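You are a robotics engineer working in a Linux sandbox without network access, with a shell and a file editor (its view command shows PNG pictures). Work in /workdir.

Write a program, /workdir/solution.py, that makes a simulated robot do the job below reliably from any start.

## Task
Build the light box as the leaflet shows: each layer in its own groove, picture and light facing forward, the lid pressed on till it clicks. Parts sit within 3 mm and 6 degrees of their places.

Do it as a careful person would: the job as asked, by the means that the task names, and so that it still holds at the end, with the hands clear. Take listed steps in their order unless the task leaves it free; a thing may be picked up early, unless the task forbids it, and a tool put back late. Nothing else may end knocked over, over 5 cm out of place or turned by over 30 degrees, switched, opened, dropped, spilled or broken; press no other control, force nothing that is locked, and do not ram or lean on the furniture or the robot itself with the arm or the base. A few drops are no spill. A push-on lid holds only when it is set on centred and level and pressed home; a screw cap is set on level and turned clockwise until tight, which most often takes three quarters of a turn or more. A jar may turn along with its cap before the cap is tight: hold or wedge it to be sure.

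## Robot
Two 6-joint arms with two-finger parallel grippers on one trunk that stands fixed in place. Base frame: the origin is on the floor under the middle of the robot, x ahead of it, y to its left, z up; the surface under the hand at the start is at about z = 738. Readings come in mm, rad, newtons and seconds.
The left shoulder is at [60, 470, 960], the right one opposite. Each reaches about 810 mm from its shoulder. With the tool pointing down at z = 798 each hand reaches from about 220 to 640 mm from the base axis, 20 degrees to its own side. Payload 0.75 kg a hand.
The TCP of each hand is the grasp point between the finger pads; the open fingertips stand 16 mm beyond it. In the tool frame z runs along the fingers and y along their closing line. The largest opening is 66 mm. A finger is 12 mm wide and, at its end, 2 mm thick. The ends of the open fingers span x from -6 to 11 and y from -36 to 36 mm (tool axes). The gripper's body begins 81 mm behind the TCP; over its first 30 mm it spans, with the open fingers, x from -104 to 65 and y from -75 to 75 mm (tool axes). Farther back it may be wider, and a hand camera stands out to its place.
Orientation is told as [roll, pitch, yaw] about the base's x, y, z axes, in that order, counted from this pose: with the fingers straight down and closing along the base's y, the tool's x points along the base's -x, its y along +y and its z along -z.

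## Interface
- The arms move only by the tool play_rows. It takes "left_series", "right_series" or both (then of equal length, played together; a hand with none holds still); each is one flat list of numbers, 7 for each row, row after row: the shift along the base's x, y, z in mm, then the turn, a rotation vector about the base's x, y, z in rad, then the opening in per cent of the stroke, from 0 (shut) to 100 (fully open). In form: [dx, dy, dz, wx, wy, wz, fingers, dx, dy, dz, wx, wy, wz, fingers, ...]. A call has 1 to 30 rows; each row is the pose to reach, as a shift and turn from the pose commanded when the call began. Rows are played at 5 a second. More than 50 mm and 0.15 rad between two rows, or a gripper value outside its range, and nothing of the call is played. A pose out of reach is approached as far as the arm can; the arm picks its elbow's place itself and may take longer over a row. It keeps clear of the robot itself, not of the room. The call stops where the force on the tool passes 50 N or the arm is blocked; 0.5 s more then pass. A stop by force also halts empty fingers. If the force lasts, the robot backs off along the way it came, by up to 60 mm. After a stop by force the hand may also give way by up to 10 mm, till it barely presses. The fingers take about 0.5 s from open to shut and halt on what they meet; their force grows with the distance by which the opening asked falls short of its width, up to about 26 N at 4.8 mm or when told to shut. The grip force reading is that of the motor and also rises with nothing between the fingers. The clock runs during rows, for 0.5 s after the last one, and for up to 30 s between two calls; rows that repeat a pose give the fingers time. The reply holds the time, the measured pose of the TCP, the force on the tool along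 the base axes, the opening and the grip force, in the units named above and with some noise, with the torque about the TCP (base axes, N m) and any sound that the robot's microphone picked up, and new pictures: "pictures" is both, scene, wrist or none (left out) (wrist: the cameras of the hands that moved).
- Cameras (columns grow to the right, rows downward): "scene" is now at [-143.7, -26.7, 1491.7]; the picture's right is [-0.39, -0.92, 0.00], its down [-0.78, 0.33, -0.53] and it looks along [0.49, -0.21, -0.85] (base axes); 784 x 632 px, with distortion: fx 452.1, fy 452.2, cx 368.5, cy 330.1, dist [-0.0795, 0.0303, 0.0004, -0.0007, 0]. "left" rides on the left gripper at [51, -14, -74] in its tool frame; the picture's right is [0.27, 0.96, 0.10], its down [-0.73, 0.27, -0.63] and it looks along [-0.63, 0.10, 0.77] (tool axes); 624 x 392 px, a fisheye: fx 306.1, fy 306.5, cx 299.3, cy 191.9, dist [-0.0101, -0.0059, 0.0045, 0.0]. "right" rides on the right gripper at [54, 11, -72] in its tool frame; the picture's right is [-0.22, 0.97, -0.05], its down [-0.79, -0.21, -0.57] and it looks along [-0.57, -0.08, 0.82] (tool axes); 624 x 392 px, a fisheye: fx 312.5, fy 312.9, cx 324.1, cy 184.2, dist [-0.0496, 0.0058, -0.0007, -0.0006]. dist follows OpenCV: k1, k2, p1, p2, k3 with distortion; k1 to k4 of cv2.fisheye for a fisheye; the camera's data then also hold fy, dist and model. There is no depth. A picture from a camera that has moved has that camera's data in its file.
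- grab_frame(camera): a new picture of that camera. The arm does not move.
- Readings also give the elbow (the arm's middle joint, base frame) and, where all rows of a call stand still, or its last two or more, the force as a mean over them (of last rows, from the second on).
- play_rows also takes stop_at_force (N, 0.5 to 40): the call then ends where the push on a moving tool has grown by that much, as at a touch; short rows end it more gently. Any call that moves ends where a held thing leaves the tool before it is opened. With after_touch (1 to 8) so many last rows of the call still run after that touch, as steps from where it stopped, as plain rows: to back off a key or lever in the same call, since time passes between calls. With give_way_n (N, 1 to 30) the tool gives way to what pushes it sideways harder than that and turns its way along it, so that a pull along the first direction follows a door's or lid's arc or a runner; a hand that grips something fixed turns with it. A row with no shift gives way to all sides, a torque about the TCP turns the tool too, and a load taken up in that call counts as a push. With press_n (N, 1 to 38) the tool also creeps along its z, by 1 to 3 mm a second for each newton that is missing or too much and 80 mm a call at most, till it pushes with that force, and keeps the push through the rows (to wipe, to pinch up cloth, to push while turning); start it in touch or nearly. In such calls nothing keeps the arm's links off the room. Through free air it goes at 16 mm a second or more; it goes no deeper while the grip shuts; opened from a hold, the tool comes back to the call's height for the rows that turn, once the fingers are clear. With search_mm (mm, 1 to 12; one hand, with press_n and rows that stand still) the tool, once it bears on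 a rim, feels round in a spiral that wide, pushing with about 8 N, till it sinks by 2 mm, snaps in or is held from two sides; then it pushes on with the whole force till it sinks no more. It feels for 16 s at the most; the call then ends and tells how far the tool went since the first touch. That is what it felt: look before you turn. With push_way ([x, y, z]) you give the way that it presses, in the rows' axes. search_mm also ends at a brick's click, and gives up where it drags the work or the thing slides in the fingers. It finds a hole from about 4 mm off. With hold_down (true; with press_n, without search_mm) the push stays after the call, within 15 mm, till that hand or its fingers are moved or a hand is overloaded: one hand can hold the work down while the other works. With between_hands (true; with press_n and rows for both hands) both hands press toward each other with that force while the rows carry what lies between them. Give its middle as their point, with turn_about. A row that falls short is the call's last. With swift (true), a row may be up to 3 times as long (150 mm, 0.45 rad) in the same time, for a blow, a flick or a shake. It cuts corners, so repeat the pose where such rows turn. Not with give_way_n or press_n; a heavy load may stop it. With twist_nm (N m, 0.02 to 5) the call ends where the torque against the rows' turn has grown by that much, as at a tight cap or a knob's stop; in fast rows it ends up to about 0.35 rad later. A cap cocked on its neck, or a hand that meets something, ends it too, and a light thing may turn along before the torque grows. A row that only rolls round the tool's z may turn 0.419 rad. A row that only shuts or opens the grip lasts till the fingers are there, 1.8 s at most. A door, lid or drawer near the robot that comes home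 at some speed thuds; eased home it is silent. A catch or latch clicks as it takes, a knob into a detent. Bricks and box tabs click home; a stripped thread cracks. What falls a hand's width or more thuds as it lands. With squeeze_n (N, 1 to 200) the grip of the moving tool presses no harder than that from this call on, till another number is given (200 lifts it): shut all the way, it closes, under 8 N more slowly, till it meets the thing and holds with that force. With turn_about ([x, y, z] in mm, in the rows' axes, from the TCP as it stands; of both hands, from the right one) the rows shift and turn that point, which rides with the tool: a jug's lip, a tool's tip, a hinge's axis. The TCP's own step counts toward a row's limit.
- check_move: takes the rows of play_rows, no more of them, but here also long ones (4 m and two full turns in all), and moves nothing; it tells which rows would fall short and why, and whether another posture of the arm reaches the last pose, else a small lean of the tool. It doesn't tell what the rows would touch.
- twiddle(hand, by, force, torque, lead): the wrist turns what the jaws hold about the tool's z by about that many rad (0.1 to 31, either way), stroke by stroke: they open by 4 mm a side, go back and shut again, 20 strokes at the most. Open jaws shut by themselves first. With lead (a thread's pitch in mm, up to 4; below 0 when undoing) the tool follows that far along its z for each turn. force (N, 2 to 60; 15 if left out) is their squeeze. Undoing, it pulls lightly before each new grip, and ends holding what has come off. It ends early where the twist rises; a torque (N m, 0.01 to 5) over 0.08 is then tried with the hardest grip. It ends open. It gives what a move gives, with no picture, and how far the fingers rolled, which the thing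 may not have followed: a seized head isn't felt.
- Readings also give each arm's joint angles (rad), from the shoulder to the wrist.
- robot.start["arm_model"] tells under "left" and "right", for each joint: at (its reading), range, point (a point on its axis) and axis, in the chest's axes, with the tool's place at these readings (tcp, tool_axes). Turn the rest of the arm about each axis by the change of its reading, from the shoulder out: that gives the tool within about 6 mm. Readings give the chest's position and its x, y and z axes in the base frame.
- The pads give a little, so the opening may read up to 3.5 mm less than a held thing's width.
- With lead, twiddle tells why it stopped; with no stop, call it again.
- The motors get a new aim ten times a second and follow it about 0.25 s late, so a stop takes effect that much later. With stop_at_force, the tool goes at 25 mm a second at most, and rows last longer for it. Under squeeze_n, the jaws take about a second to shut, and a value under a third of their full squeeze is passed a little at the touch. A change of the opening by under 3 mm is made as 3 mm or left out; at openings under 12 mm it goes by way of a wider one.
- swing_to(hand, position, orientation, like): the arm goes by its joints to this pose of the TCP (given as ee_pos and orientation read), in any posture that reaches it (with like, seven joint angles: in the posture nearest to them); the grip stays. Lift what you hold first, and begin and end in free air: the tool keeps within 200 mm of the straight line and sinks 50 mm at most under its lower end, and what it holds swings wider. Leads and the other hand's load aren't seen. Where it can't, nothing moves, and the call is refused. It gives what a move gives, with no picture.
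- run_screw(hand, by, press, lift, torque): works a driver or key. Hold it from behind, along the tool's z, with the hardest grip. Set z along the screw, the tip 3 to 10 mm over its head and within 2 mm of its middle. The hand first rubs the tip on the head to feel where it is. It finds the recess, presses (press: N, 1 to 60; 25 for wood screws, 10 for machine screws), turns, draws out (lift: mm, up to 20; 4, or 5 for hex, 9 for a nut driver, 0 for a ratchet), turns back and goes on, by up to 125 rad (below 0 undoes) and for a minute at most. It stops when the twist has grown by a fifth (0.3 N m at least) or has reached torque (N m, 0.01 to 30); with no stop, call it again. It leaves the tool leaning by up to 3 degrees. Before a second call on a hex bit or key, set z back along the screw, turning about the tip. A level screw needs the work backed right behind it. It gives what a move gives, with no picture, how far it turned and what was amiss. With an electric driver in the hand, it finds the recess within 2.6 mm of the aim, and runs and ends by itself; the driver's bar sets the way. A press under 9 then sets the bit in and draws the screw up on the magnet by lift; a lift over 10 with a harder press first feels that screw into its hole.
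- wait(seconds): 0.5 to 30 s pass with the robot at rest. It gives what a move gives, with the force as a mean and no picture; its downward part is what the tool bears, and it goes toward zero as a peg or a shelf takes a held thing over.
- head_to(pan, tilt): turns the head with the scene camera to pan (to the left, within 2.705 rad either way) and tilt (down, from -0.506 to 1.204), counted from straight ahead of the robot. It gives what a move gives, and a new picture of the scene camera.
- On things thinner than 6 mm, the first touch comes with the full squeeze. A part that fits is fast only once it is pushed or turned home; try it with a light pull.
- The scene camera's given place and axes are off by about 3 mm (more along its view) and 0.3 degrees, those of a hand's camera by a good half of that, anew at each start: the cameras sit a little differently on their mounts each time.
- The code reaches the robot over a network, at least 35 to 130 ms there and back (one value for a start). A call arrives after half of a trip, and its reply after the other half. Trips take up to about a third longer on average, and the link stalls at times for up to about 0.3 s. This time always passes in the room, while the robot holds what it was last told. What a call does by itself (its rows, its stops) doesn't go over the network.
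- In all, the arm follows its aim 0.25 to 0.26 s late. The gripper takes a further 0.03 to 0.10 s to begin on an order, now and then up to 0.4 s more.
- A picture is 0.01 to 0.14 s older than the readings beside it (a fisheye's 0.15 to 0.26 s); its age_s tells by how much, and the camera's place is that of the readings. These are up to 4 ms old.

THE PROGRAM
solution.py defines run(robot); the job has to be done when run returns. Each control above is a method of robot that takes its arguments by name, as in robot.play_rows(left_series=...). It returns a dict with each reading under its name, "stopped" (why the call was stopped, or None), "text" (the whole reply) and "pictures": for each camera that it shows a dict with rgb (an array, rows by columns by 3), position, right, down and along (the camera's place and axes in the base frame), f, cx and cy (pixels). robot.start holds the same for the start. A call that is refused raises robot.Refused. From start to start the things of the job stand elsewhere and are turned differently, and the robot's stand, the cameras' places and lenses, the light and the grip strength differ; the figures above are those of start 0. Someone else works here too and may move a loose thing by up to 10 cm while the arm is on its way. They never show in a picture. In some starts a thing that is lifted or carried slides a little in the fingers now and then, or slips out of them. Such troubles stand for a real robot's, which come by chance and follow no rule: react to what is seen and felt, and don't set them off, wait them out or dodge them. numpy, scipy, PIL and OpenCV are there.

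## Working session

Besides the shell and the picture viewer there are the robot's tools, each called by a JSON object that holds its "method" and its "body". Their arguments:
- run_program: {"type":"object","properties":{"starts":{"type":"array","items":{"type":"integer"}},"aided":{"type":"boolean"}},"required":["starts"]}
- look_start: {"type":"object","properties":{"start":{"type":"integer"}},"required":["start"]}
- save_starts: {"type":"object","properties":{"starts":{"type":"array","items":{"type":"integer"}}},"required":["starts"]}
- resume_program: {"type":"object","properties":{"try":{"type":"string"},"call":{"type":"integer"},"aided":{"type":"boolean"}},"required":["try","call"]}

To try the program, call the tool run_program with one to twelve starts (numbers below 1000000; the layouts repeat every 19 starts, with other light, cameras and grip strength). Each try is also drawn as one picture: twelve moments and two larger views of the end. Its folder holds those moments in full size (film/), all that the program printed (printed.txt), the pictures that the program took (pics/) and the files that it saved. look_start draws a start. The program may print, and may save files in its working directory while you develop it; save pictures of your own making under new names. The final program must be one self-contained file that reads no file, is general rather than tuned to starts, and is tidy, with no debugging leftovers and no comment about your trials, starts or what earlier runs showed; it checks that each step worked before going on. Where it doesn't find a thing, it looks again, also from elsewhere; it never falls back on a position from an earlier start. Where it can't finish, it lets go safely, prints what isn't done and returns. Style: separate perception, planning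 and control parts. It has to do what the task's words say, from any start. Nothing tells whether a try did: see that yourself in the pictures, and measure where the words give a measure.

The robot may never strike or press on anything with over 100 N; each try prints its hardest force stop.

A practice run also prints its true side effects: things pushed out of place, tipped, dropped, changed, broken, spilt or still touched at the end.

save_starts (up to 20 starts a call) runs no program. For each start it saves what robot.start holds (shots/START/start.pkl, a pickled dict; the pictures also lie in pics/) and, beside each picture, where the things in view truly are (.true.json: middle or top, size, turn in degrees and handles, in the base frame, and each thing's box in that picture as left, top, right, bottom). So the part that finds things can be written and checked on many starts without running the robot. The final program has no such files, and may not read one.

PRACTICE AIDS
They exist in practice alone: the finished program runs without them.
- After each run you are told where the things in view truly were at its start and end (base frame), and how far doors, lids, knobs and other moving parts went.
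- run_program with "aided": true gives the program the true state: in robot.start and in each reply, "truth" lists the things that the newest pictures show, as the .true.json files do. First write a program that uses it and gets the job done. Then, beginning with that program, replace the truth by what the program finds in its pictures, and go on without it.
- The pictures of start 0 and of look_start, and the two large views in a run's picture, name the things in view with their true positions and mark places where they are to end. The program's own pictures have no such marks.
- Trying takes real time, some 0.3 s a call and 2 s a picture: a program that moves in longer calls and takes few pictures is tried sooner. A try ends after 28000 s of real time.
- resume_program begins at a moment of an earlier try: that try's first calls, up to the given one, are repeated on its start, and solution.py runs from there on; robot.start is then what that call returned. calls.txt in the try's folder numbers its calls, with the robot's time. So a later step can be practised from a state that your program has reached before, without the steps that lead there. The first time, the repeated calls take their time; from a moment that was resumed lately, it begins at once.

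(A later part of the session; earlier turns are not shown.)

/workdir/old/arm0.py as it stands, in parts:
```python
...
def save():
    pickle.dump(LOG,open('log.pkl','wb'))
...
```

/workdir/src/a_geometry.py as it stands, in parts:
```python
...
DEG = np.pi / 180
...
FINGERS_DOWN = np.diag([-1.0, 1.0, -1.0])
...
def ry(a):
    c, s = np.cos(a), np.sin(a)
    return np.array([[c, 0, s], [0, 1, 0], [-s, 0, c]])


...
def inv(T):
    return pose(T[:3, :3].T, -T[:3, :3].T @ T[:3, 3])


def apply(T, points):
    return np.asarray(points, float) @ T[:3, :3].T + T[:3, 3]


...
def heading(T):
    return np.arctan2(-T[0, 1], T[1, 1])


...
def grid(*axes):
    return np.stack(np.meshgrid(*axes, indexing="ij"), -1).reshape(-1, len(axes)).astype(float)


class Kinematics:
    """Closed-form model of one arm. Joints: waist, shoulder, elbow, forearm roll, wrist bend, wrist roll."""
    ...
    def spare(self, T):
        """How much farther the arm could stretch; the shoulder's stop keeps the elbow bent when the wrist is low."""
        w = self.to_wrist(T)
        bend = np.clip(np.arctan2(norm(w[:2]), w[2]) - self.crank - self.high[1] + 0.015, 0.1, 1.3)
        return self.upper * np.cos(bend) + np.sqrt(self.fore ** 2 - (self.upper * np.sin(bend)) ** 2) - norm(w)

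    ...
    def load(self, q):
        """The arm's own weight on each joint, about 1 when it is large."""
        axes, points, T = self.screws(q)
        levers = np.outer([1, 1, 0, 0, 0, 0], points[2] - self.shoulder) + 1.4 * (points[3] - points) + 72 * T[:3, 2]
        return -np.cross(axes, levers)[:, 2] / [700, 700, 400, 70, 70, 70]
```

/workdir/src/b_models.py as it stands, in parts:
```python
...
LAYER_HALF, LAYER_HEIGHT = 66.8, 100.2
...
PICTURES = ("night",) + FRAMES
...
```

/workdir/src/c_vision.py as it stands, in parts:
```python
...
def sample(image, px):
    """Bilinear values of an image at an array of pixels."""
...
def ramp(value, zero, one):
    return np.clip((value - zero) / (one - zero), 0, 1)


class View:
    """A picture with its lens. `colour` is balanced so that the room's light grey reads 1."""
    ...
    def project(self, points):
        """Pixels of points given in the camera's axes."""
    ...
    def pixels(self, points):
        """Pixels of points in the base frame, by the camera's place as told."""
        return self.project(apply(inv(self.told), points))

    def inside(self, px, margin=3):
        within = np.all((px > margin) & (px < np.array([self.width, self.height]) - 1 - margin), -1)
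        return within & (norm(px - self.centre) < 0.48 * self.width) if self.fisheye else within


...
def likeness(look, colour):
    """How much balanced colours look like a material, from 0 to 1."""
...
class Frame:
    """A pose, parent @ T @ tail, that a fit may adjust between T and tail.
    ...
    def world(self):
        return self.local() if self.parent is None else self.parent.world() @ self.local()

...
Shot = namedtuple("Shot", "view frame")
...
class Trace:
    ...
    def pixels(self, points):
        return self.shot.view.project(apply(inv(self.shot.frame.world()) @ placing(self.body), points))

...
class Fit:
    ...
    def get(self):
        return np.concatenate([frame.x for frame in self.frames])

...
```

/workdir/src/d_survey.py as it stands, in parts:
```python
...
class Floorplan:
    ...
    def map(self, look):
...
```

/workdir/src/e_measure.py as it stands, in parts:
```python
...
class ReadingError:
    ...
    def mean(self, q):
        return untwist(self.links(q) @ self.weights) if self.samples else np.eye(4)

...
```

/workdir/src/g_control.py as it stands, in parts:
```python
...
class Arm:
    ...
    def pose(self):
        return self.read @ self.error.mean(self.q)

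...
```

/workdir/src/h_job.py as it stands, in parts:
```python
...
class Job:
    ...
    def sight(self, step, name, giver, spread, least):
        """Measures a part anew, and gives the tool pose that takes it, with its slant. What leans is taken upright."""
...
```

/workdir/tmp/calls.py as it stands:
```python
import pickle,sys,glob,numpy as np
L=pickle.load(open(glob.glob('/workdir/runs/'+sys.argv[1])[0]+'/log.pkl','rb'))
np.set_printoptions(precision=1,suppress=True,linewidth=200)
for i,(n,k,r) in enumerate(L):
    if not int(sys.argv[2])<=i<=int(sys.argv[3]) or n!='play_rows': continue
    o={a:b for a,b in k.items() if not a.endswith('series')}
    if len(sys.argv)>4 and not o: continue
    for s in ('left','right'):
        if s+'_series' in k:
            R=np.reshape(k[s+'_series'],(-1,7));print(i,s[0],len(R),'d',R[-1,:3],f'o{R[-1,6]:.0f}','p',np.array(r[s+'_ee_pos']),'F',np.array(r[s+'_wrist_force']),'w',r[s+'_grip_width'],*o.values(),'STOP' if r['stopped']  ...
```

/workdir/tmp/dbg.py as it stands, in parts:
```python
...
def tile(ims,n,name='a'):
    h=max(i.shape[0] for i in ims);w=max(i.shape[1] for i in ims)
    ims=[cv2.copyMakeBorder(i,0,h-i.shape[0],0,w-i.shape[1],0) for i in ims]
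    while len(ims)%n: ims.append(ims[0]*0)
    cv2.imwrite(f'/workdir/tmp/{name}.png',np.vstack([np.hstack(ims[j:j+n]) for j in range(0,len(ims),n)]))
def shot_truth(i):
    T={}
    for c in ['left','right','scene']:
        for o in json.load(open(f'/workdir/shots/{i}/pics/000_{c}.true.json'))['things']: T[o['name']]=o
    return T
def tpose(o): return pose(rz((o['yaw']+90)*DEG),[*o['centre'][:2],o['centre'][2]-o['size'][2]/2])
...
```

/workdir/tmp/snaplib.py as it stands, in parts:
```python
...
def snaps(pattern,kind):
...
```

```bash
cd /workdir && export OMP_NUM_THREADS=1; cat > tmp/depth2.py <<'E'
exec(open('/workdir/tmp/snaplib.py').read())
last=None;out={}
for rn,st,make,T in snaps(sys.argv[1],'gauge'):
    a=st['arms'][st['args'][0]=='right'];s=st['kit']['scale']
    if a['held']=='lid': continue
    f=lambda g:np.r_[(apply(inv(g),16*Z)-(0,0,LAYER_HEIGHT*s))[1:],np.arctan2(-inv(g)[1,2],-inv(g)[2,2])/DEG]
    out.setdefault((rn,a['held']),[]).append(f(a['grip']))
for (rn,n),v in out.items():
    if rn!=last: print('\n'+rn,end=' ')
    last=rn
    if len(v)>2: d=(v[2]-v[0]).round().astype(int);print(f"{n[:3]}(l{v[0][2]:.0f}) {d[0]},{d[1]},{d[2]}",end=' | ')
E
python3 tmp/depth2.py '015_*'
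```

```text
015_0 pan(l30) 0,-2,0 | nig(l-30) 2,0,0 | hil(l-30) 0,0,0 | fir(l-20) 0,1,0 | sta(l-30) 0,0,0 | pan(l-30) -2,6,0 | 
015_21 pan(l30) -1,3,-2 | nig(l30) 0,-2,0 | hil(l30) 0,-6,-1 | fir(l30) 1,-2,0 | sta(l30) 0,0,0 | pan(l40) 2,0,0 | 
015_22 pan(l-30) 0,1,0 | nig(l-30) 0,0,0 | hil(l-30) 0,1,0 | fir(l-30) 0,-1,0 | 
015_24 pan(l10) -1,4,0 | nig(l-30) 0,0,0 | hil(l-30) 0,2,0 | fir(l-30) 0,1,0 | sta(l-40) 0,3,0 | pan(l-30) -2,1,0 | 
015_27 pan(l56) -1,0,0 | nig(l-56) 1,1,-1 | hil(l-48) 1,0,-4 | fir(l48) 0,4,0 | sta(l48) 1,1,1 | pan(l-40) 0,-1,0 | 
015_33 pan(l40) -1,0,0 | nig(l-56) 0,1,-4 | hil(l-48) 1,0,0 | fir(l40) 2,-4,0 | sta(l40) 0,1,0 | pan(l-48) 0,-1,0 | 
015_35 pan(l-48) 0,0,1 | nig(l-48) -1,2,0 | hil(l-40) 1,1,0 | fir(l-40) 0,0,0 | sta(l-30) -1,-1,0 | pan(l-30) -2,-1,0 | 
015_37 pan(l56) 3,5,-1 | nig(l-48) 0,-1,0 | hil(l-40) 0,0,1 | fir(l-48) 1,0,0 | sta(l48) 2,1,1 | pan(l-40) -1,0,0 | 
015_41 pan(l-30) 1,0,0 | nig(l-30) 0,-1,0 | hil(l-30) 0,1,0 | fir(l-30) 0,-1,0 | sta(l-30) 2,-4,0 | pan(l-30) 0,-2,0 | 
015_45 pan(l-30) 2,0,1 | nig(l-30) 2,-1,0 | hil(l-30) 0,0,0 | fir(l-30) 0,-1,0 | sta(l-48) 2,0,0 | pan(l-30) -1,0,0 | 
015_60 pan(l-30) 6,0,1 | nig(l-30) 2,0,0 | hil(l-30) 1,1,0 | fir(l-30) 1,-1,0 | sta(l-56) -1,-3,0 | pan(l-30) 1,1,0 | 
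015_89 pan(l56) -2,2,0 | nig(l56) 0,0,0 | hil(l56) 0,-5,0 | fir(l56) 1,0,0 | sta(l48) 2,-1,0 | pan(l56) 1,-3,0 | 
```

```bash
cd /workdir && export OMP_NUM_THREADS=1; cat > tmp/depth3.py <<'E'
exec(open('/workdir/tmp/snaplib.py').read())
out={}
for rn,st,make,T in snaps(sys.argv[1],'gauge'):
    a=st['arms'][st['args'][0]=='right'];s=st['kit']['scale']
    if a['held']=='lid': continue
    out.setdefault((rn,a['held']),[]).append((st['i'],apply(inv(a['grip']),16*Z)))
S={}
for rn,st,make,T in snaps(sys.argv[1],'sight'):
    name=st['args'][1]
    if (rn,name) not in out or st['i']>out[rn,name][0][0]: continue
    j,args=make();arm=args[0];before=inv(arm.pose())@args[2]
    try: r=j.eyes.sight(*args)
    except Trouble: continue
    after=inv(arm.pose())@r;top=np.array([0,0,85.])
    corr=apply(inv(before)@after,top)-top
    S.setdefault((rn,name),[]).append((corr,any(a.held for a in j.arms),args[4]))
D=[]
for k,v in S.items():
    g=out[k]
    if len(g)<3 or v[-1][2]>0.4: continue
    D.append(np.r_[v[-1][0],(g[2][1]-g[0][1])[1:],v[-1][1]])
D=np.array(D);np.save('tmp/d3.npy',D)
for h in(0,1):
  E=D[D[:,5]==h];print('handover' if h else 'pick',len(E),'corr sd',E[:,:3].std(0),'mean',E[:,:3].mean(0),'err sd',E[:,3:5].std(0),'mean',E[:,3:5].mean(0))
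  for c,e in((1,3),(2,4)): print('  slope',np.polyfit(E[:,c],E[:,e],1),'sd without',(E[:,e]-E[:,c]).std(),'max',abs(E[:,e]).max(),abs(E[:,e]-E[:,c]).max())
E
time python3 tmp/depth3.py '015_*'
```

```text
pick 54 corr sd [1.  0.8 0.9] mean [0.  0.1 0. ] err sd [1.  1.6] mean [0.4 0.1]
  slope [-0.1  0.4] sd without 1.3142941794473944 max 2.3175976695240745 4.903482723882224
  slope [0.3 0.1] sd without 1.7540844308847439 max 6.401300387171844 5.510911057083405
handover 16 corr sd [1.8 1.  1.5] mean [0.2 0.4 0.5] err sd [2.  2.7] mean [ 0.6 -0.5]
  slope [0.7 0.3] sd without 1.8927807716045384 max 6.35801733447634 4.285474708482339
  slope [ 0.3 -0.7] sd without 2.8546858310800753 max 5.944534059689786 5.833415310184705
real	0m44.104s
user	0m44.131s
sys	0m0.805s
```

```bash
cd /workdir && cat src/c_vision.py
```

```text
# ======================================================================== perception: pictures and colours

def sample(image, px):
    """Bilinear values of an image at an array of pixels."""
    flat = np.clip(px, -1e4, 1e4).reshape(-1, 2)
    padded = np.zeros((len(flat) // 2048 + 1, 2048, 2), np.float32)
    padded.reshape(-1, 2)[:len(flat)] = flat
    values = cv2.remap(image, padded, None, cv2.INTER_LINEAR, borderMode=cv2.BORDER_REPLICATE)
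    return values.reshape((-1,) + image.shape[2:])[:len(flat)].reshape(px.shape[:-1] + image.shape[2:])


def ramp(value, zero, one):
    return np.clip((value - zero) / (one - zero), 0, 1)


class View:
    """A picture with its lens. `colour` is balanced so that the room's light grey reads 1."""

    def __init__(self, picture):
        self.height, self.width = picture["rgb"].shape[:2]
        self.focal = np.array([picture["f"], picture.get("fy", picture["f"])])
        self.centre = np.array([picture["cx"], picture["cy"]])
        self.dist = np.array(picture.get("dist", np.zeros(5)), float)
        self.fisheye = picture.get("model") == "fisheye"
        axes = np.column_stack([picture["right"], picture["down"], picture["along"]])
        self.told = pose(Rotation.from_matrix(axes).as_matrix(), picture["position"])
        colour = cv2.GaussianBlur(picture["rgb"].astype(np.float32), (0, 0), 0.6)
        self.colour = colour / self.light_grey(colour[::4, ::4].reshape(-1, 3) + 1)
        self.grey = self.colour.mean(2)

    @staticmethod
    def light_grey(pixels):
        level = pixels.min(1)
        pixels = pixels[level > 0.6 * np.percentile(level, 95)]
        grey = np.median(pixels[pixels.min(1) >= np.median(pixels.min(1))], 0)
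        for _ in range(2):
            tint = np.ptp(np.log(pixels / grey), axis=1)
            grey = np.median(pixels[tint <= max(0.1, np.percentile(tint, 20))], 0)
        return grey

    def bend(self, angle):
        k, a = self.dist, np.minimum(angle * angle, 1.7)
        return 1 + a * (k[0] + a * (k[1] + a * (k[2] + a * k[3])))

    def project(self, points):
        """Pixels of points given in the camera's axes."""
        x, y, z = np.moveaxis(points, -1, 0)
        if self.fisheye:
            r = np.maximum(np.hypot(x, y), 1e-9)
            angle = np.arctan2(r, z)
            gain = angle * self.bend(angle) / r
            a, b = x * gain, y * gain
        else:
            k = self.dist
            x, y = x / np.maximum(z, 1e-3), y / np.maximum(z, 1e-3)
            r = np.minimum(x * x + y * y, 3.0)
            gain = 1 + r * (k[0] + r * (k[1] + r * k[4]))
            a = x * gain + 2 * k[2] * x * y + k[3] * (r + 2 * x * x)
            b = y * gain + 2 * k[3] * x * y + k[2] * (r + 2 * y * y)
        return np.stack([a, b], -1) * self.focal + self.centre

    def pixels(self, points):
        """Pixels of points in the base frame, by the camera's place as told."""
        return self.project(apply(inv(self.told), points))

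    def inside(self, px, margin=3):
        within = np.all((px > margin) & (px < np.array([self.width, self.height]) - 1 - margin), -1)
        return within & (norm(px - self.centre) < 0.48 * self.width) if self.fisheye else within


HUES = {"night": (226, 18, 0.22), "hill": (275, 24, 0.16), "fir": (148, 35, 0.2), "stag": (44, 16, 0.34),
        "panel": (50, 20, 0.14), "brass": (42, 16, 0.4), "wood": (36, 18, 0.16)}


def likeness(look, colour):
    """How much balanced colours look like a material, from 0 to 1."""
    r, g, b = np.moveaxis(colour, -1, 0)
    level = (r + g + b) / 3
    cos, sin = r - (g + b) / 2, (g - b) * 0.866
    tint = np.hypot(cos, sin) / (np.maximum(np.maximum(r, g), b) + 0.05)
    if look in HUES:
        hue, width, least = HUES[look]
        off = np.abs((np.arctan2(sin, cos) / DEG - hue + 180) % 360 - 180)
        return ramp(off, 1.5 * width, 0.8 * width) * ramp(tint, 0.6 * least, 1.3 * least)
    if look == "dark":
        return ramp(level, 0.7, 0.5) * ramp(tint, 0.35, 0.2)
    return ramp(level, 0.35, 0.7) * ramp(tint, 0.4, 0.25)


def edge_merit(look, inside, outside):
    """How well the colours on the two sides of an edge suit it."""
    rise = inside.mean(-1) - outside.mean(-1)
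    if look == "crease":
        return np.ones_like(rise)
    if look == "brighter":
        return 1.0 * (rise > 0)
    if look == "darker":
        return (rise < 0) * (0.3 + 0.7 * ramp(inside.mean(-1), 0.9, 0.6))
    if look == "dark":
        return likeness(look, inside) * np.where(rise < 0, 1.0, 0.6)
    if look in PICTURES + ("brass",):
        own = likeness(look, inside) * (1 - 0.7 * likeness(look, outside))
        return own if look == "brass" else np.maximum(own, 0.1 + 0.25 * likeness("pale", inside))
    return 0.25 + 0.75 * likeness("pale", inside)


# ======================================================================== perception: fitting shapes to edges

class Frame:
    """A pose, parent @ T @ tail, that a fit may adjust between T and tail.

    `spread` holds the standard deviations of turn, shift and scale there, or is a square root of their covariance.
    """

    def __init__(self, T, spread=(), parent=None, tail=np.eye(4)):
        self.parent, self.tail = parent, tail
        self.reset(T, spread)

    def reset(self, T, spread):
        self.T, spread = T, np.array(spread, float)
        spread = np.diag(spread)[:, spread > 0] if spread.ndim == 1 else spread
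        self.basis = np.vstack([spread, np.zeros((7 - len(spread), spread.shape[1]))])
        self.x = np.zeros(spread.shape[1])
        self.covariance = self.basis @ self.basis.T

    def local(self):
        return self.T @ untwist(self.basis @ self.x) @ self.tail

    def world(self):
        return self.local() if self.parent is None else self.parent.world() @ self.local()

    def growth(self):
        return 1 + self.basis[6] @ self.x


Body = namedtuple("Body", "shape frame scale")
Shot = namedtuple("Shot", "view frame")
Match = namedtuple("Match", "share count")


def placing(body):
    return body.frame.world() @ np.diag([body.scale * body.frame.growth()] * 3 + [1.0])


def hidden(bodies, eye, points):
    """Which points have one of the bodies between them and the eye."""
    blocked = np.zeros(len(points), bool)
    points = points + 0.7 * unit(eye - points)
    for body in bodies:
        back = np.linalg.inv(placing(body))
        start = apply(back, points)
        way = apply(back, eye) - start
        for planes in body.shape.solids:
            height, rate = start @ planes[:, :3].T + planes[:, 3] + 0.15, way @ planes[:, :3].T + 1e-9
            cut = -height / rate
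            blocked |= np.where(rate < 0, cut, 0).max(1, initial=0) < np.where(rate > 0, cut, 1).min(1, initial=1)
    return blocked


class Trace:
    """The edge points of a body that a shot shows, with their pixels and outward directions."""

    def __init__(self, shot, body, screens):
        self.shot, self.body = shot, body
        shape, view = body.shape, shot.view
        eye, place = shot.frame.world()[:3, 3], placing(body)
        to_eye = unit(apply(np.linalg.inv(place), eye) - shape.point)
        index = np.flatnonzero(((shape.face * to_eye).sum(1) > 0) & ((shape.beyond * to_eye).sum(1) < shape.limit))
        points = shape.point[index]
        px = self.pixels(points)
        step = (self.pixels(points + 0.1 * shape.step[index]) - px) * 10
        normal = unit(step[:, ::-1] * [-1, 1])
        inward = ((self.pixels(points + 0.1 * shape.inward[index]) - px) * normal).sum(1) * 10
        keep = view.inside(px) & (np.abs(inward) * shape.span[index] > 2.8)
        keep[keep] = ~hidden(screens, eye, apply(place, points[keep]))
        self.points, self.px, self.look = points[keep], px[keep], shape.look[index][keep]
        self.normal = -(normal * np.sign(inward)[:, None])[keep]
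        self.weight = (shape.weight[index] * np.minimum(1, norm(step) / 2.5))[keep]

    def pixels(self, points):
        return self.shot.view.project(apply(inv(self.shot.frame.world()) @ placing(self.body), points))

    def offsets(self):
        """How far the points have moved outward since the trace was made."""
        return ((self.pixels(self.points) - self.px) * self.normal).sum(1)

    def peaks(self, reach, count):
        """Outward offsets and merits of the best edges in the picture near each point."""
        along = np.arange(-reach - 2.5, reach + 2.6, 0.5)
        line = self.px[:, None] + self.normal[:, None] * along[:, None]
        side = (self.normal[:, ::-1] * [-1, 1])[:, None]
        profile = sum(sample(self.shot.view.colour, line + k * side) for k in (-1, 0, 1)) / 3
        slope = norm(profile[:, 2:] - profile[:, :-2])[:, 3:-3]
        before, middle, after = slope[:, :-2], slope[:, 1:-1], slope[:, 2:]
        inside, outside = profile[:, 2:-8], profile[:, 9:-1]
        merit = (middle > before) & (middle >= after)
        merit = merit * middle ** 2 / (middle ** 2 + (0.03 + 0.035 * profile[:, 5:-5].mean(-1)) ** 2)
        for look in set(self.look):
            rows = self.look == look
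            merit[rows] *= edge_merit(look, inside[rows], outside[rows])
        merit *= (middle / (ndimage.maximum_filter1d(middle, 11, axis=1) + 1e-6)) ** 0.5
        offset = along[5:-5] + 0.25 * (before - after) / np.minimum(before - 2 * middle + after, -1e-6)
        best = np.argsort(-merit, 1)[:, :count]
        return np.take_along_axis(offset, best, 1), np.take_along_axis(merit, best, 1)

    def match(self):
        """The share of the visible edge that lies on an edge of the picture, and how much is visible."""
        if not len(self.px):
            return Match(0.0, 0.0)
        offset, merit = self.peaks(2, 2)
        hit = (ramp(merit, 0.1, 0.4) * ramp(np.abs(offset), 1.3, 0.7)).max(1)
        return Match(hit @ self.weight / self.weight.sum(), self.weight.sum())


class Fit:
    """Adjusts frames until the edges of the bodies lie on the edges in the shots."""

    def __init__(self, shots, bodies, frames, screens=()):
        self.shots, self.bodies, self.frames = shots, bodies, frames
        self.screens = list(bodies) + list(screens)
        self.cuts = np.cumsum([len(frame.x) for frame in frames])[:-1]

    def get(self):
        return np.concatenate([frame.x for frame in self.frames])

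    def put(self, x):
        for frame, part in zip(self.frames, np.split(x, self.cuts)):
            frame.x = part

    def traces(self):
        return [Trace(shot, body, self.screens) for shot in self.shots for body in self.bodies]

    def jacobian(self, measure):
        x, rest, columns = self.get(), measure(), []
        for step in np.eye(len(x)) * 1e-3:
            self.put(x + step)
            columns.append((measure() - rest) / 1e-3)
        self.put(x)
        return np.stack(columns, -1)

    def sweep(self, reach):
        """Wide search: slides and turns the edge pattern over the first shot, by up to `reach` pixels."""
        trace = self.traces()[0]
        if len(trace.px) < 10:
            return self
        view = trace.shot.view
        level = np.log(view.grey + 0.1)
        slope = np.dstack([ndimage.gaussian_filter(level, 1.4, order) for order in ((0, 1), (1, 0))])
        slope /= norm(slope)[..., None] + 0.04
        some = slice(None, None, max(1, len(trace.px) // 130))
        sign = np.where(trace.look == "brighter", -1, 1) * trace.weight
        middle = trace.px.mean(0)
        slides = grid(*[np.arange(-reach, reach + 1, 2)] * 2)
        spread, best, target = trace.px - middle, -np.inf, trace.px
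        steps = np.arange(-(reach // 16), reach // 16 + 1)
        for turn, zoom in grid(steps * 1.6 * DEG, 1 + steps[np.abs(steps) < 3] * 0.028):
            pattern = middle + zoom * spread @ rz(turn)[:2, :2].T
            px = pattern[some] + slides[:, None]
            score = (np.einsum("spk,pk->sp", sample(slope, px), trace.normal[some]) * view.inside(px)) @ sign[some]
            if score.max() > best:
                best, target = score.max(), pattern + slides[score.argmax()]
        for _ in range(3):
            J = self.jacobian(lambda: trace.pixels(trace.points).ravel()) / 8
            x, miss = self.get(), (target - trace.pixels(trace.points)).ravel() / 8
            self.put(x + np.linalg.solve(J.T @ J + np.eye(len(x)), J.T @ miss - x))
        return self

    def climb(self, reach, guesses=1, finest=0.7):
        """Lets guesses from the frames' spreads settle on edges within `reach` pixels, and keeps the best."""
        traces = [trace for trace in self.traces() if len(trace.px)]
        if not traces:
            return self
        J = self.jacobian(lambda: np.concatenate([trace.offsets() for trace in traces]))
        found = [trace.peaks(reach, 2 + int(reach) // 6) for trace in traces]
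        offset, merit = (np.concatenate(part).astype(np.float32) for part in zip(*found))
        merit *= np.concatenate([trace.weight for trace in traces])[:, None]
        start, size = self.get(), J.shape[1]
        outer = (J[:, :, None] * J[:, None, :]).reshape(len(J), -1)
        room = np.linalg.cholesky(np.linalg.inv(np.eye(size) + J.T @ J / len(J) / (0.6 * reach) ** 2))
        x = start + np.random.default_rng(0).normal(size=(guesses, size)) @ room.T * (np.arange(guesses) > 0)[:, None]
        for width in np.geomspace(max(finest, min(0.6 * reach, 4.0)), finest, 9):
            miss = offset - ((x - start) @ J.T).astype(np.float32)[..., None]
            pull = merit * np.exp(-0.5 * np.minimum((miss / np.float32(width)) ** 2, 60))
            best = np.argsort(0.5 * (x * x).sum(1) - pull.max(2).sum(1))[:max(1, int(0.6 * len(x)))]
            x, miss, pull = x[best], miss[best], pull[best]
            weight = pull.max(2) / max(width, 1.0) ** 2
            miss = (pull ** 2 * miss).sum(2) / ((pull ** 2).sum(2) + 1e-20)
            stiffness = (weight @ outer).reshape(-1, size, size) + np.eye(size)
            x = x + np.linalg.solve(stiffness, ((weight * miss) @ J - x)[..., None])[..., 0]
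        self.put(x[0])
        doubt = np.linalg.inv(stiffness[0])
        for frame, rows in zip(self.frames, np.split(np.arange(size), self.cuts)):
            frame.covariance = frame.basis @ doubt[np.ix_(rows, rows)] @ frame.basis.T
        return self

    def settle(self, reach=4):
        if reach > 8:
            self.climb(reach, 600, 1.3)
        return self.climb(min(reach, 7), 150).climb(3).climb(2)

    def match(self):
        shares, counts = np.array([trace.match() for trace in self.traces()]).T
        return Match(shares @ counts / max(counts.sum(), 1e-9), counts.sum())

    def solve(self, reach, good, tries=5, slide=0):
        """Settles from one guess after another until a good share of the edges match, and keeps the best."""
        start, random, best = self.get(), np.random.default_rng(0), None
        for attempt in range(tries):
            self.put(start + min(attempt, 1) * random.normal(size=len(start)))
            if slide:
                self.sweep(slide)
            match = self.settle(reach).match()
            score = match.count * (match.share - 0.3) - 0.5 * self.get() @ self.get()
            if best is None or score > best[0]:
                best = score, self.get(), match
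            if best[2].share > good:
                break
        self.put(best[1])
        return self.climb(2).match()
```

```bash
cd /workdir && export OMP_NUM_THREADS=1; awk -F'[# ]' '$2>=205 && $2<=275' runs/015_start27/notes.txt | cut -c1-150; python3 tmp/calls.py 015_start27 225 262; python3 - <<'E'
import pickle,numpy as np
L=pickle.load(open('runs/015_start27/log.pkl','rb'))
last={}
for i in range(225,266):
    n,k,r=L[i]
    for o in r.get('truth') or []:
        if n=='grab_frame' and any(x in o['name'] for x in('case','fir','hill')):
            v=(o['centre'],o['yaw'],o.get('tilt'))
            if last.get(o['name'])!=v: print(i,o['name'],*v)
            last[o['name']]=v
E
```

```text
#212 drawn 0.7 [ 1.9 -0.3 18.2] [-0.6 -0.4 -7.9] 2.2
#213 drawn 0.7 [ 1.7  0.1 36.3] [ 1.3 -0.1 -8.1] 2.2
#228 miss 107 [-0.7  1.4  0.4  0.1 -1.9  4.3]
#234 miss 107 [-0.8  0.1  0.6  1.7 -0.7  4.8]
#240 miss 107 [ 0.4 -2.   0.4  3.   1.   4.1]
#246 miss 107 [-0.6  0.4 -0.6  1.  -0.1  0.7]
#254 miss 85 [-8.8  0.6  2.1  2.9 -9.6  6.3]
#262 miss 107 [-0.2 -0.2 -0.1  2.8  3.4  1.9]
#268 miss 107 [-0.3  1.3  0.3 -0.2 -1.1  1.3]
225 l 4 d [-2.2  1.3  7.6] o0 p [532.8   7.4 976. ] F [ 22.8 -12.7  -0.1] w 2.2 
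229 l 2 d [-0.8  0.9  6.6] o0 p [532.1   8.  980.9] F [13.8 -9.1 -2.3] w 2.2 
231 l 2 d [-0.  -0.4 -5.7] o0 p [532.    8.8 976.3] F [ 21.9 -13.9  -0.4] w 2.2 
235 l 2 d [  0.8  -1.5 -18.1] o0 p [530.9   8.5 981.7] F [-17.3  11.4  -2.6] w 2.2 
237 l 2 d [  0.    0.5 -12.6] o0 p [530.3   8.7 976.1] F [ 3.6 -1.2  4.9] w 2.2 
241 l 2 d [ 2.8  2.  11.8] o0 p [531.5   9.1 983.5] F [-19.4  10.9  -2.3] w 2.2 
243 l 3 d [  0.2   0.8 -13.3] o0 p [533.5   9.4 973.6] F [ 2.8 -1.9  5.6] w 2.2 
247 l 6 d [ -1.5  -1.9 -22.6] o0 p [535.3  11.4 954.9] F [ 7.7 -1.9  7.2] w 2.2 15.024294543468669 
248 l 2 d [1.9 1.6 2.3] o0 p [535.5  11.4 954.9] F [ 4.5 -0.4  6.7] w 2.2 
249 l 2 d [-1.8 -1.3 -2.6] o0 p [536.5  11.8 954. ] F [13.7 -3.5 10.4] w 2.2 19.02429454346867 
255 l 5 d [ 3.7  6.7 68.6] o0 p [536.9  12.8 985.6] F [-0.7 -1.4 -6.7] w 2.2 
259 l 3 d [ -5.2  -7.2 -39.6] o0 p [531.5   9.1 974.8] F [-19.1  14.   -3.7] w 2.2 
227 fir tree layer [532.0, -23.0, 924.0] -83.0 1
227 hill layer [541.0, -20.0, 813.0] -84.0 0
227 light box case [536.0, -21.0, 809.0] -84.0 0
233 fir tree layer [532.0, -21.0, 925.0] -83.0 2
239 fir tree layer [531.0, -21.0, 924.0] -84.0 2
245 fir tree layer [532.0, -21.0, 921.0] -83.0 0
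250 fir tree layer [535.0, -24.0, 905.0] -82.0 9
250 hill layer [542.0, -25.0, 818.0] -84.0 4
250 light box case [537.0, -26.0, 814.0] -84.0 4
252 fir tree layer [534.0, -24.0, 905.0] -82.0 9
256 fir tree layer [537.0, -23.0, 937.0] -82.0 8
256 hill layer [541.0, -21.0, 813.0] -84.0 0
256 light box case [536.0, -22.0, 809.0] -84.0 0
258 fir tree layer [537.0, -22.0, 937.0] -82.0 9
261 fir tree layer [532.0, -19.0, 922.0] -84.0 0
```

```bash
cd /workdir && export OMP_NUM_THREADS=1; cat > tmp/stops.py <<'E'
exec(open('/workdir/tmp/dbg.py').read())
import collections
res=collections.defaultdict(list)
for d in sorted(glob.glob('/workdir/runs/'+sys.argv[1])):
    L=pickle.load(open(d+'/log.pkl','rb'));K={s:Kinematics(L[0][2],s) for s in('left','right')};prev={}
    for i,(n,kw,r) in enumerate(L):
        if 'stop_at_force' in kw and 'stop_at_force' not in L[i-2][1]:
            s='left' if 'left_series' in kw else 'right'
            T=pose(Rotation.from_euler('xyz',r[s+'_orientation']).as_matrix()@FINGERS_DOWN,r[s+'_ee_pos']);sp=K[s].spare(T)
            R=np.reshape(kw[s+'_series'],(-1,7));kind='take' if R[-1,6]>10 else 'thread' if len(R)<9 else 'lower'
            res[kind,int(np.digitize(sp,[15,40,85,150]))].append((bool(r['stopped']),r[s+'_wrist_force'][2]))
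for k in sorted(res): v=np.array(res[k]);print(k,len(v),'stopped',int(v[:,0].sum()),'Fz',np.percentile(v[:,1],[10,50,90,100]))
E
python3 tmp/stops.py '01[45]_*'
```

```text
('lower', 1) 23 stopped 1 Fz [3.92 4.8  5.46 7.1 ]
('lower', 2) 40 stopped 1 Fz [3.7  4.55 5.3  5.7 ]
('lower', 3) 27 stopped 0 Fz [4.46 5.2  5.94 6.9 ]
('lower', 4) 47 stopped 0 Fz [4.5 5.3 6.2 7.1]
('take', 0) 27 stopped 11 Fz [-1.9   3.5   4.72  5.7 ]
('take', 1) 22 stopped 0 Fz [3.4 4.2 5.4 8.5]
('take', 2) 30 stopped 4 Fz [-0.92  4.55  5.62  6.2 ]
('take', 3) 52 stopped 5 Fz [0.54 4.8  5.88 7.  ]
('take', 4) 96 stopped 3 Fz [-2.55  4.95  6.25  7.3 ]
('thread', 0) 2 stopped 0 Fz [3.89 4.25 4.61 4.7 ]
('thread', 1) 49 stopped 9 Fz [-0.62  4.5   5.8   8.6 ]
('thread', 2) 58 stopped 5 Fz [1.82 5.25 7.2  8.9 ]
('thread', 3) 27 stopped 1 Fz [4.26 5.2  6.14 6.8 ]
('thread', 4) 39 stopped 0 Fz [4.38 5.5  6.52 7.  ]
```

```bash
cd /workdir && export OMP_NUM_THREADS=1; grep -H "out of reach" runs/01[45]_*/notes.txt | sed 's/runs.//; s/.notes.txt//' | cut -c1-260; python3 tmp/calls.py 015_start0 228 244; grep "plan pane" runs/015_start0/notes.txt
```

```text
015_start0:#234 play_rows right hand out of reach, approached as far as the arm can: row 8 (row 8: the arm would meet the robot's body; short by 6.0 mm and 0.0 rad)
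015_start0:#235 play_rows right hand out of reach, approached as far as the arm can: row 1 (row 1: the arm would meet the robot's body; short by 5.0 mm and 0.017 rad)
015_start0:#236 play_rows right hand out of reach, approached as far as the arm can: row 1 (row 1: the arm would meet the robot's body; short by 7.0 mm and 0.017 rad)
229 r 12 d [ 43.  -44.  -84.8] o100 p [ 236.1 -396.   893.7] F [-1.8  1.2  7.3] w 65.7 
232 r 2 d [ -0.6  -0.2 -25. ] o42 p [ 235.7 -396.2  869.5] F [ 0.4 -1.4  7.4] w 27.6 
234 r 8 d [ -0.5   0.1 -32.3] o42 p [ 236.5 -396.8  843.4] F [ 0.3 -0.5  6.9] w 27.6 10.0 
235 r 2 d [-3.   0.6 -5.9] o42 p [ 236.5 -396.8  843.4] F [-0.5  0.1  8.2] w 27.6 
236 r 2 d [-3.   0.9 -8.9] o42 p [ 236.5 -396.8  843.4] F [ 0.7 -1.1  7.2] w 27.6 14.0 
237 r 3 d [0. 0. 0.] o0 p [ 236.4 -397.2  843. ] F [-2.   2.9  7.2] w 1.2 200 
238 r 4 d [ 2.4  0.4 16.7] o0 p [ 233.8 -397.5  854.7] F [  4.2   1.2 -11.8] w 1.6 
239 r 4 d [ 0.3 -1.1 11.8] o0 p [ 233.  -398.7  866.1] F [  3.5   2.3 -10.8] w 1.2 
240 r 4 d [-0.1 -0.1 11.5] o0 p [ 232.6 -398.7  877. ] F [  3.   -1.1 -10.9] w 1.2 
241 r 5 d [-2.  -0.1 88.1] o0 p [ 232.7 -400.1  963.5] F [ 4.4  0.9 -8.3] w 1.2 
243 r 11 d [145.6 157.8   7.6] o0 p [ 380.  -245.3  975. ] F [-9.  -5.8 -0.8] w 1.2 
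#27 plan panel R(y0 z94 l30^)
#225 plan pane R(y0 z94 l-30^)
```

```bash
cd /workdir && export OMP_NUM_THREADS=1; cat tmp/dbg.py; cat > tmp/leaf0.py <<'E'
exec(open('/workdir/tmp/dbg.py').read())
ims=[]
for rn in ['015_start0','015_start22','015_start27','015_start89']:
    L=pickle.load(open('runs/'+rn+'/log.pkl','rb'))
    row=[]
    for i,(n,k,r) in enumerate(L[:28]):
        if n=='grab_frame':
            o=[o for o in r['truth'] if 'leaf' in o['name'] or 'instr' in o['name']]
            if not o: continue
            if k['camera']=='scene': print(rn,o,[ (x['centre'],x['yaw']) for x in r['truth'] if 'case' in x['name']])
            p=r['pictures'][k['camera']];v=View(p);c=v.pixels(np.array([o[0]['centre']]))[0]
            row.append(cv2.resize(cv2.getRectSubPix(p['rgb'],(160,120),tuple(map(float,c))),None,fx=2.5,fy=2.5,interpolation=cv2.INTER_CUBIC))
    ims.append(np.hstack((row+[0*row[0]]*4)[:4]))
cv2.imwrite('tmp/a.png',np.vstack(ims[:3])[...,::-1])
E
python3 tmp/leaf0.py
```

```text
import pickle,json,glob,time,sys
for _f in sorted(glob.glob('/workdir/src/[a-h]_*.py')): exec(compile(open(_f).read(),_f,'exec'))
np.set_printoptions(precision=2,suppress=True,linewidth=200)
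TN={'panel':'light panel','night':'night sky layer','hill':'hill layer','fir':'fir tree layer','stag':'stag layer','pane':'clear pane','lid':'light box lid','case':'light box case'}
def draw(shot,bodies,screens=(),k=2,label=''):
    im=np.clip(shot.view.colour[...,::-1]*170,0,255).astype(np.uint8);im=cv2.resize(im,None,fx=k,fy=k,interpolation=cv2.INTER_CUBIC)
    for b in bodies:
        t=Trace(shot,b,list(bodies)+list(screens))
        if not len(t.px): continue
        o,m=t.peaks(2,2);hit=(ramp(m,.1,.4)*ramp(np.abs(o),1.3,.7)).max(1)
        for p,h in zip(t.px,hit): cv2.circle(im,tuple(np.round(((p+.5)*k-.5)*16).astype(int)),18,(0,255,0) if h>.5 else (0,0,255),-1,cv2.LINE_AA,4)
    cv2.putText(im,label,(10,20),0,.6,(0,255,255),2)
    return im
def tile(ims,n,name='a'):
    h=max(i.shape[0] for i in ims);w=max(i.shape[1] for i in ims)
    ims=[cv2.copyMakeBorder(i,0,h-i.shape[0],0,w-i.shape[1],0) for i in ims]
    while len(ims)%n: ims.append(ims[0]*0)
    cv2.imwrite(f'/workdir/tmp/{name}.png',np.vstack([np.hstack(ims[j:j+n]) for j in range(0,len(ims),n)]))
def shot_truth(i):
    T={}
    for c in ['left','right','scene']:
        for o in json.load(open(f'/workdir/shots/{i}/pics/000_{c}.true.json'))['things']: T[o['name']]=o
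    return T
def tpose(o): return pose(rz((o['yaw']+90)*DEG),[*o['centre'][:2],o['centre'][2]-o['size'][2]/2])
if 'read_pose' not in globals():
  def read_pose(reply, side):
    return pose(Rotation.from_euler("xyz", reply[side + "_orientation"]).as_matrix() @ FINGERS_DOWN, reply[side + "_ee_pos"])
def tw(T): t=twist(T);return np.r_[t[:3]/DEG,t[3:]]
015_start0 [{'name': 'light box leaflet', 'centre': [634.0, -509.0, 875.0], 'size': [433.0, 198.0, 273.0], 'yaw': -99.0, 'tilt': 0, 'foot_top_z': [738.0, 1012.0]}] [([408.0, -254.0, 803.0], -105.0)]
```

View /workdir/tmp/a.png

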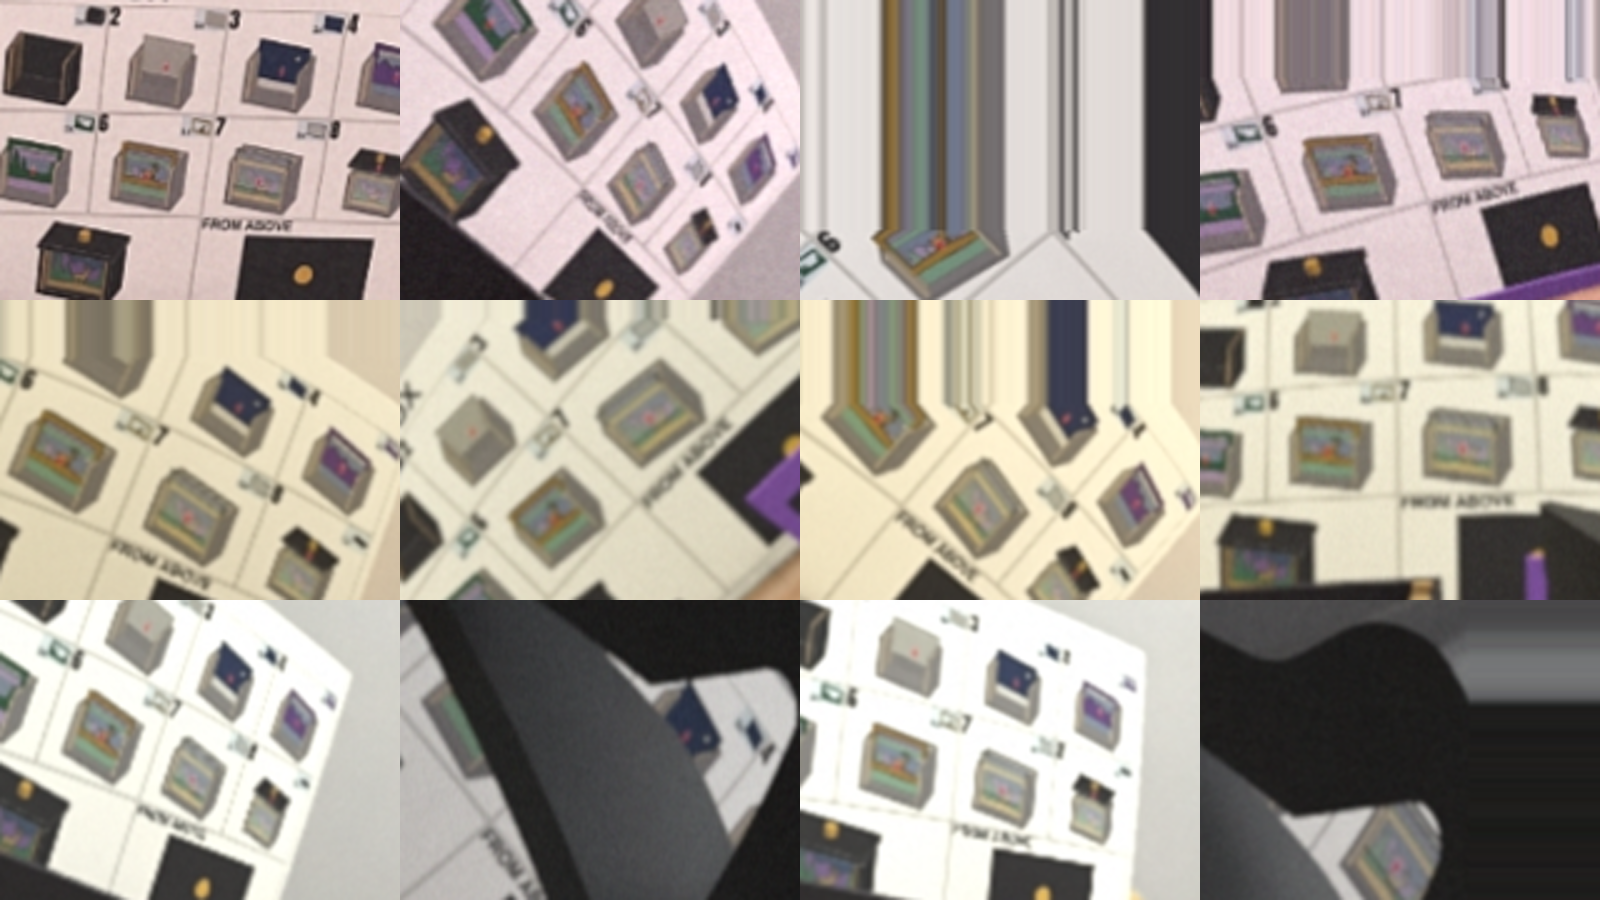

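```bash
cd /workdir && export OMP_NUM_THREADS=1; cat > tmp/leaf1.py <<'E'
exec(open('/workdir/tmp/dbg.py').read())
np.set_printoptions(precision=0)
seen={}
for d in sorted(glob.glob('runs/01[345]_*')):
    n=int(d.split('start')[1])%19
    if n in seen: continue
    L=pickle.load(open(d+'/log.pkl','rb'));T={}
    for l in L[:60][::-1]:
        for o in l[2].get('truth') or []: T[o['name']]=o
    if 'light box leaflet' not in T: continue
    C=tpose(T['light box case']);o=T['light box leaflet']
    v=View(next(l[2] for l in L if l[1].get('camera')=='scene')['pictures']['scene']);v0=View(L[0][2]['pictures']['scene'])
    seen[n]=(o['centre'],apply(inv(C),o['centre']),o['yaw']+90,round(heading(C)/DEG),o['size'],v.pixels(np.array([o['centre']]))[0],v0.pixels(np.array([o['centre']]))[0])
for n in sorted(seen): print(n,*seen[n])
E
python3 tmp/leaf1.py; cat tmp/ed.py
```

```text
0 [634.0, -509.0, 875.0] [ 284. -188.  128.] -9.0 -15 [433.0, 198.0, 273.0] [544. 227.] [431. 133.]
1 [804.0, -178.0, 878.0] [ 294. -106.  126.] -5.0 1 [424.0, 194.0, 268.0] [411. 169.] [446. 222.]
2 [777.0, -48.0, 872.0] [ 260. -172.  125.] 15.0 12 [426.0, 195.0, 269.0] [361. 206.] [441. 229.]
3 [794.0, -253.0, 867.0] [276. -38. 116.] -10.0 -6 [393.0, 180.0, 248.0] [431. 183.] [396. 163.]
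4 [812.0, -70.0, 873.0] [ 294. -102.  131.] 2.0 7 [444.0, 204.0, 280.0] [356. 183.] [443. 166.]
5 [703.0, -332.0, 854.0] [ 281. -146.  114.] -13.0 -4 [390.0, 179.0, 247.0] [444. 232.] [466. 184.]
6 [671.0, -306.0, 869.0] [ 274. -141.  121.] -15.0 -13 [410.0, 188.0, 259.0] [459. 203.] [463. 175.]
7 [712.0, -384.0, 878.0] [ 299. -118.  124.] -7.0 -14 [420.0, 193.0, 265.0] [479. 185.] [394. 254.]
8 [843.0, -123.0, 875.0] [ 295. -133.  122.] 17.0 6 [412.0, 189.0, 260.0] [380. 205.] [377. 249.]
9 [777.0, -257.0, 876.0] [ 287. -162.  132.] 5.0 2 [444.0, 204.0, 280.0] [431. 224.] [421. 242.]
10 [723.0, -296.0, 877.0] [277. -95. 132.] -5.0 -7 [444.0, 204.0, 280.0] [449. 201.] [436. 260.]
11 [716.0, -399.0, 864.0] [ 276. -175.  122.] -4.0 -3 [413.0, 189.0, 261.0] [499. 193.] [403. 173.]
12 [653.0, -478.0, 871.0] [ 258. -160.  129.] -15.0 -15 [437.0, 200.0, 276.0] [524. 233.] [453. 227.]
13 [893.0, -60.0, 871.0] [ 295. -129.  118.] 10.0 10 [400.0, 183.0, 253.0] [362. 169.] [464. 147.]
14 [794.0, -73.0, 877.0] [ 266. -134.  120.] 4.0 10 [405.0, 186.0, 256.0] [364. 206.] [440. 182.]
15 [674.0, -363.0, 878.0] [ 262. -162.  124.] -18.0 -14 [420.0, 193.0, 266.0] [502. 185.] [465. 194.]
16 [822.0, -266.0, 862.0] [ 273. -167.  122.] -4.0 -2 [412.0, 189.0, 261.0] [411. 208.] [427. 271.]
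17 [654.0, -395.0, 869.0] [ 280. -128.  123.] -14.0 -13 [418.0, 192.0, 264.0] [502. 221.] [413. 241.]
18 [826.0, -117.0, 879.0] [ 285. -120.  132.] 20.0 12 [444.0, 204.0, 280.0] [400. 180.] [445. 252.]
def sub(f,a,b,n=1):
    f='/workdir/src/'+next(x for x in __import__('os').listdir('/workdir/src') if x.startswith(f+'_'))
    s=open(f).read(); assert s.count(a)>=1,(f,a); assert n==0 or s.count(a)==1,('many',f,a); open(f,'w').write(s.replace(a,b))
def between(f,a,b,new):
    f='/workdir/src/'+next(x for x in __import__('os').listdir('/workdir/src') if x.startswith(f+'_'))
    s=open(f).read(); i=s.index(a); j=s.index(b,i+1) if b else len(s); open(f,'w').write(s[:i]+new+s[j:])
```

```bash
cd /workdir && export OMP_NUM_THREADS=1; cat >> src/d_survey.py <<'E'
def leaflet_steps(shot, middle):
    """The colours of each drawing on the leaflet, in reading order. `middle` is a rough pose of its face."""
    cells = grid([0], np.arange(380, -380, -2), np.arange(240, -240, -2)).reshape(380, 240, 3).transpose(1, 0, 2)
    px = shot.view.project(apply(inv(shot.frame.world()) @ middle, cells))
    colour = sample(shot.view.colour, px) * shot.view.inside(px)[..., None]
    colour /= cv2.blur(cv2.morphologyEx(colour, cv2.MORPH_CLOSE, np.ones((45, 45), np.uint8)), (15, 15)) + 1e-3
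    ink = ndimage.binary_opening(ndimage.binary_closing(colour.min(2) < 0.8, np.ones((3, 3))), np.ones((13, 13)))
    labels, count = ndimage.label(ink)
    drawings = [labels == k + 1 for k in range(count)]
    drawings = [mask for mask in drawings if all(36 < size < 100 for size in np.ptp(cells[mask][:, 1:], axis=0))]
    rows = []
    for mask in sorted(drawings, key=lambda mask: -cells[mask][:, 1].mean()):
        height = cells[mask][:, 2].mean()
        row = next((row for row in rows if abs(row[-1][0] - height) < 35), None)
        if row is None:
            rows.append(row := [])
        row.append((height, colour[mask]))
    rows.sort(key=lambda row: -np.mean([height for height, _ in row]))
    return [colours for row in rows if len(row) > 2 for _, colours in row]


E
cat > tmp/leaf2.py <<'E'
exec(open('/workdir/tmp/dbg.py').read())
np.set_printoptions(precision=0)
import os
if not os.path.exists('tmp/leafpics.pkl'):
    P=[]
    for d in sorted(glob.glob('runs/01[2345]_*')):
        L=pickle.load(open(d+'/log.pkl','rb'));r=next(l[2] for l in L if l[1].get('camera')=='scene')
        P.append((d[5:],r['pictures']['scene'],tpose(next(o for o in r['truth'] if 'case' in o['name']))))
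    for i in list(range(20))+list(range(100,120)):
        T=shot_truth(i)
        if 'light box case' in T: P.append((str(i),pickle.load(open(f'shots/{i}/start.pkl','rb'))['pictures']['scene'],tpose(T['light box case'])))
    pickle.dump(P,open('tmp/leafpics.pkl','wb'))
P=pickle.load(open('tmp/leafpics.pkl','rb'));A=[];bad=[]
for n,p,C in P:
    v=View(p);S=leaflet_steps(Shot(v,Frame(v.told)),C@pose(ry(35*DEG),(270,-120,135)))
    if len(S)!=8: bad.append((n,len(S)));continue
    A.append([[100*(likeness(k,c)*ramp(c.min(1),0.45,0.3)).mean() for c in S] for k in PICTURES])
A=np.array(A);print(len(P),len(A),bad);print(A.min(0));print(np.median(A,0));print(A.max(0))
E
python3 tmp/leaf2.py
```

```text
Traceback (most recent call last):
  File "/workdir/tmp/leaf2.py", line 8, in <module>
    P.append((d[5:],r['pictures']['scene'],tpose(next(o for o in r['truth'] if 'case' in o['name']))))
                                                 ~~~~^^^^^^^^^^^^^^^^^^^^^^^^^^^^^^^^^^^^^^^^^^^^^^
StopIteration
```

```bash
cd /workdir && export OMP_NUM_THREADS=1; sed -i "s/01\[2345\]_/01[45]_/" tmp/leaf2.py; python3 tmp/leaf2.py
```

```text
Traceback (most recent call last):
  File "/workdir/tmp/leaf2.py", line 8, in <module>
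    P.append((d[5:],r['pictures']['scene'],tpose(next(o for o in r['truth'] if 'case' in o['name']))))
                                                 ~~~~^^^^^^^^^^^^^^^^^^^^^^^^^^^^^^^^^^^^^^^^^^^^^^
StopIteration
```

```bash
cd /workdir && export OMP_NUM_THREADS=1; sed -i "s/next(o for o in r\['truth'\] if 'case'/next(o for l in L for o in l[2].get('truth') or [] if 'case'/" tmp/leaf2.py; python3 tmp/leaf2.py
```

```text
62 20 [('014_start20', 9), ('014_start25', 9), ('014_start26', 9), ('014_start29', 9), ('014_start36', 9), ('014_start70', 10), ('015_start24', 9), ('015_start45', 9), ('015_start89', 9), ('0', 0), ('1', 3), ('2', 0), ('3', 6), ('4', 0), ('6', 0), ('7', 0), ('8', 0), ('9', 0), ('10', 0), ('11', 3), ('12', 0), ('14', 0), ('15', 0), ('16', 4), ('19', 6), ('100', 6), ('101', 0), ('102', 3), ('103', 9), ('104', 0), ('105', 6), ('106', 0), ('107', 0), ('110', 0), ('111', 0), ('112', 7), ('114', 0), ('115', 3), ('116', 0), ('117', 3), ('118', 3), ('119', 3)]
[[0. 0. 0. 0. 0. 0. 0. 0.]
 [0. 0. 0. 0. 0. 0. 0. 0.]
 [0. 0. 0. 0. 0. 0. 0. 0.]
 [0. 0. 0. 0. 0. 0. 0. 0.]]
[[ 0.  0. 23.  0.  0.  0.  0.  0.]
 [ 0.  0.  3. 15.  0.  0.  0.  0.]
 [ 0.  0.  0.  0.  4.  0.  0.  0.]
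 [ 0.  0.  0.  0.  0.  1.  0.  0.]]
[[ 0.  0. 28. 20.  0.  0.  0.  0.]
 [ 0.  0.  5. 18. 14.  0.  0.  0.]
 [ 0.  0.  0.  5.  7.  3.  0.  0.]
 [ 1.  0.  0.  0.  2.  5.  1.  2.]]
```

```bash
cd /workdir && export OMP_NUM_THREADS=1; cat > tmp/leaf3.py <<'E'
exec(open('/workdir/tmp/dbg.py').read())
src=open('src/d_survey.py').read();src=src[src.index('def leaflet_steps'):].replace("    rows = []\n","    rows = []; globals().update(G=dict(locals()))\n");exec(src)
P=pickle.load(open('tmp/leafpics.pkl','rb'));ims=[]
for n,p,C in P:
    if n not in sys.argv[1:]: continue
    v=View(p);S=leaflet_steps(Shot(v,Frame(v.told)),C@pose(ry(35*DEG),(270,-120,135)))
    im=np.ascontiguousarray(np.clip(G['colour'][...,::-1]*230,0,255).astype(np.uint8))
    cv2.drawContours(im,cv2.findContours(G['ink'].astype(np.uint8),0,2)[0],-1,(0,0,255),1)
    for m in G['drawings']: cv2.drawContours(im,cv2.findContours(m.astype(np.uint8),0,2)[0],-1,(0,255,0),1)
    cv2.putText(im,f'{n} {len(S)}',(5,20),0,.6,(0,255,255),2);ims.append(im)
tile(ims,4)
E
python3 tmp/leaf3.py 014_start20 014_start25 014_start70 015_start0 0 1 2 3 4 6 112 115
```

```text
(no output)
```

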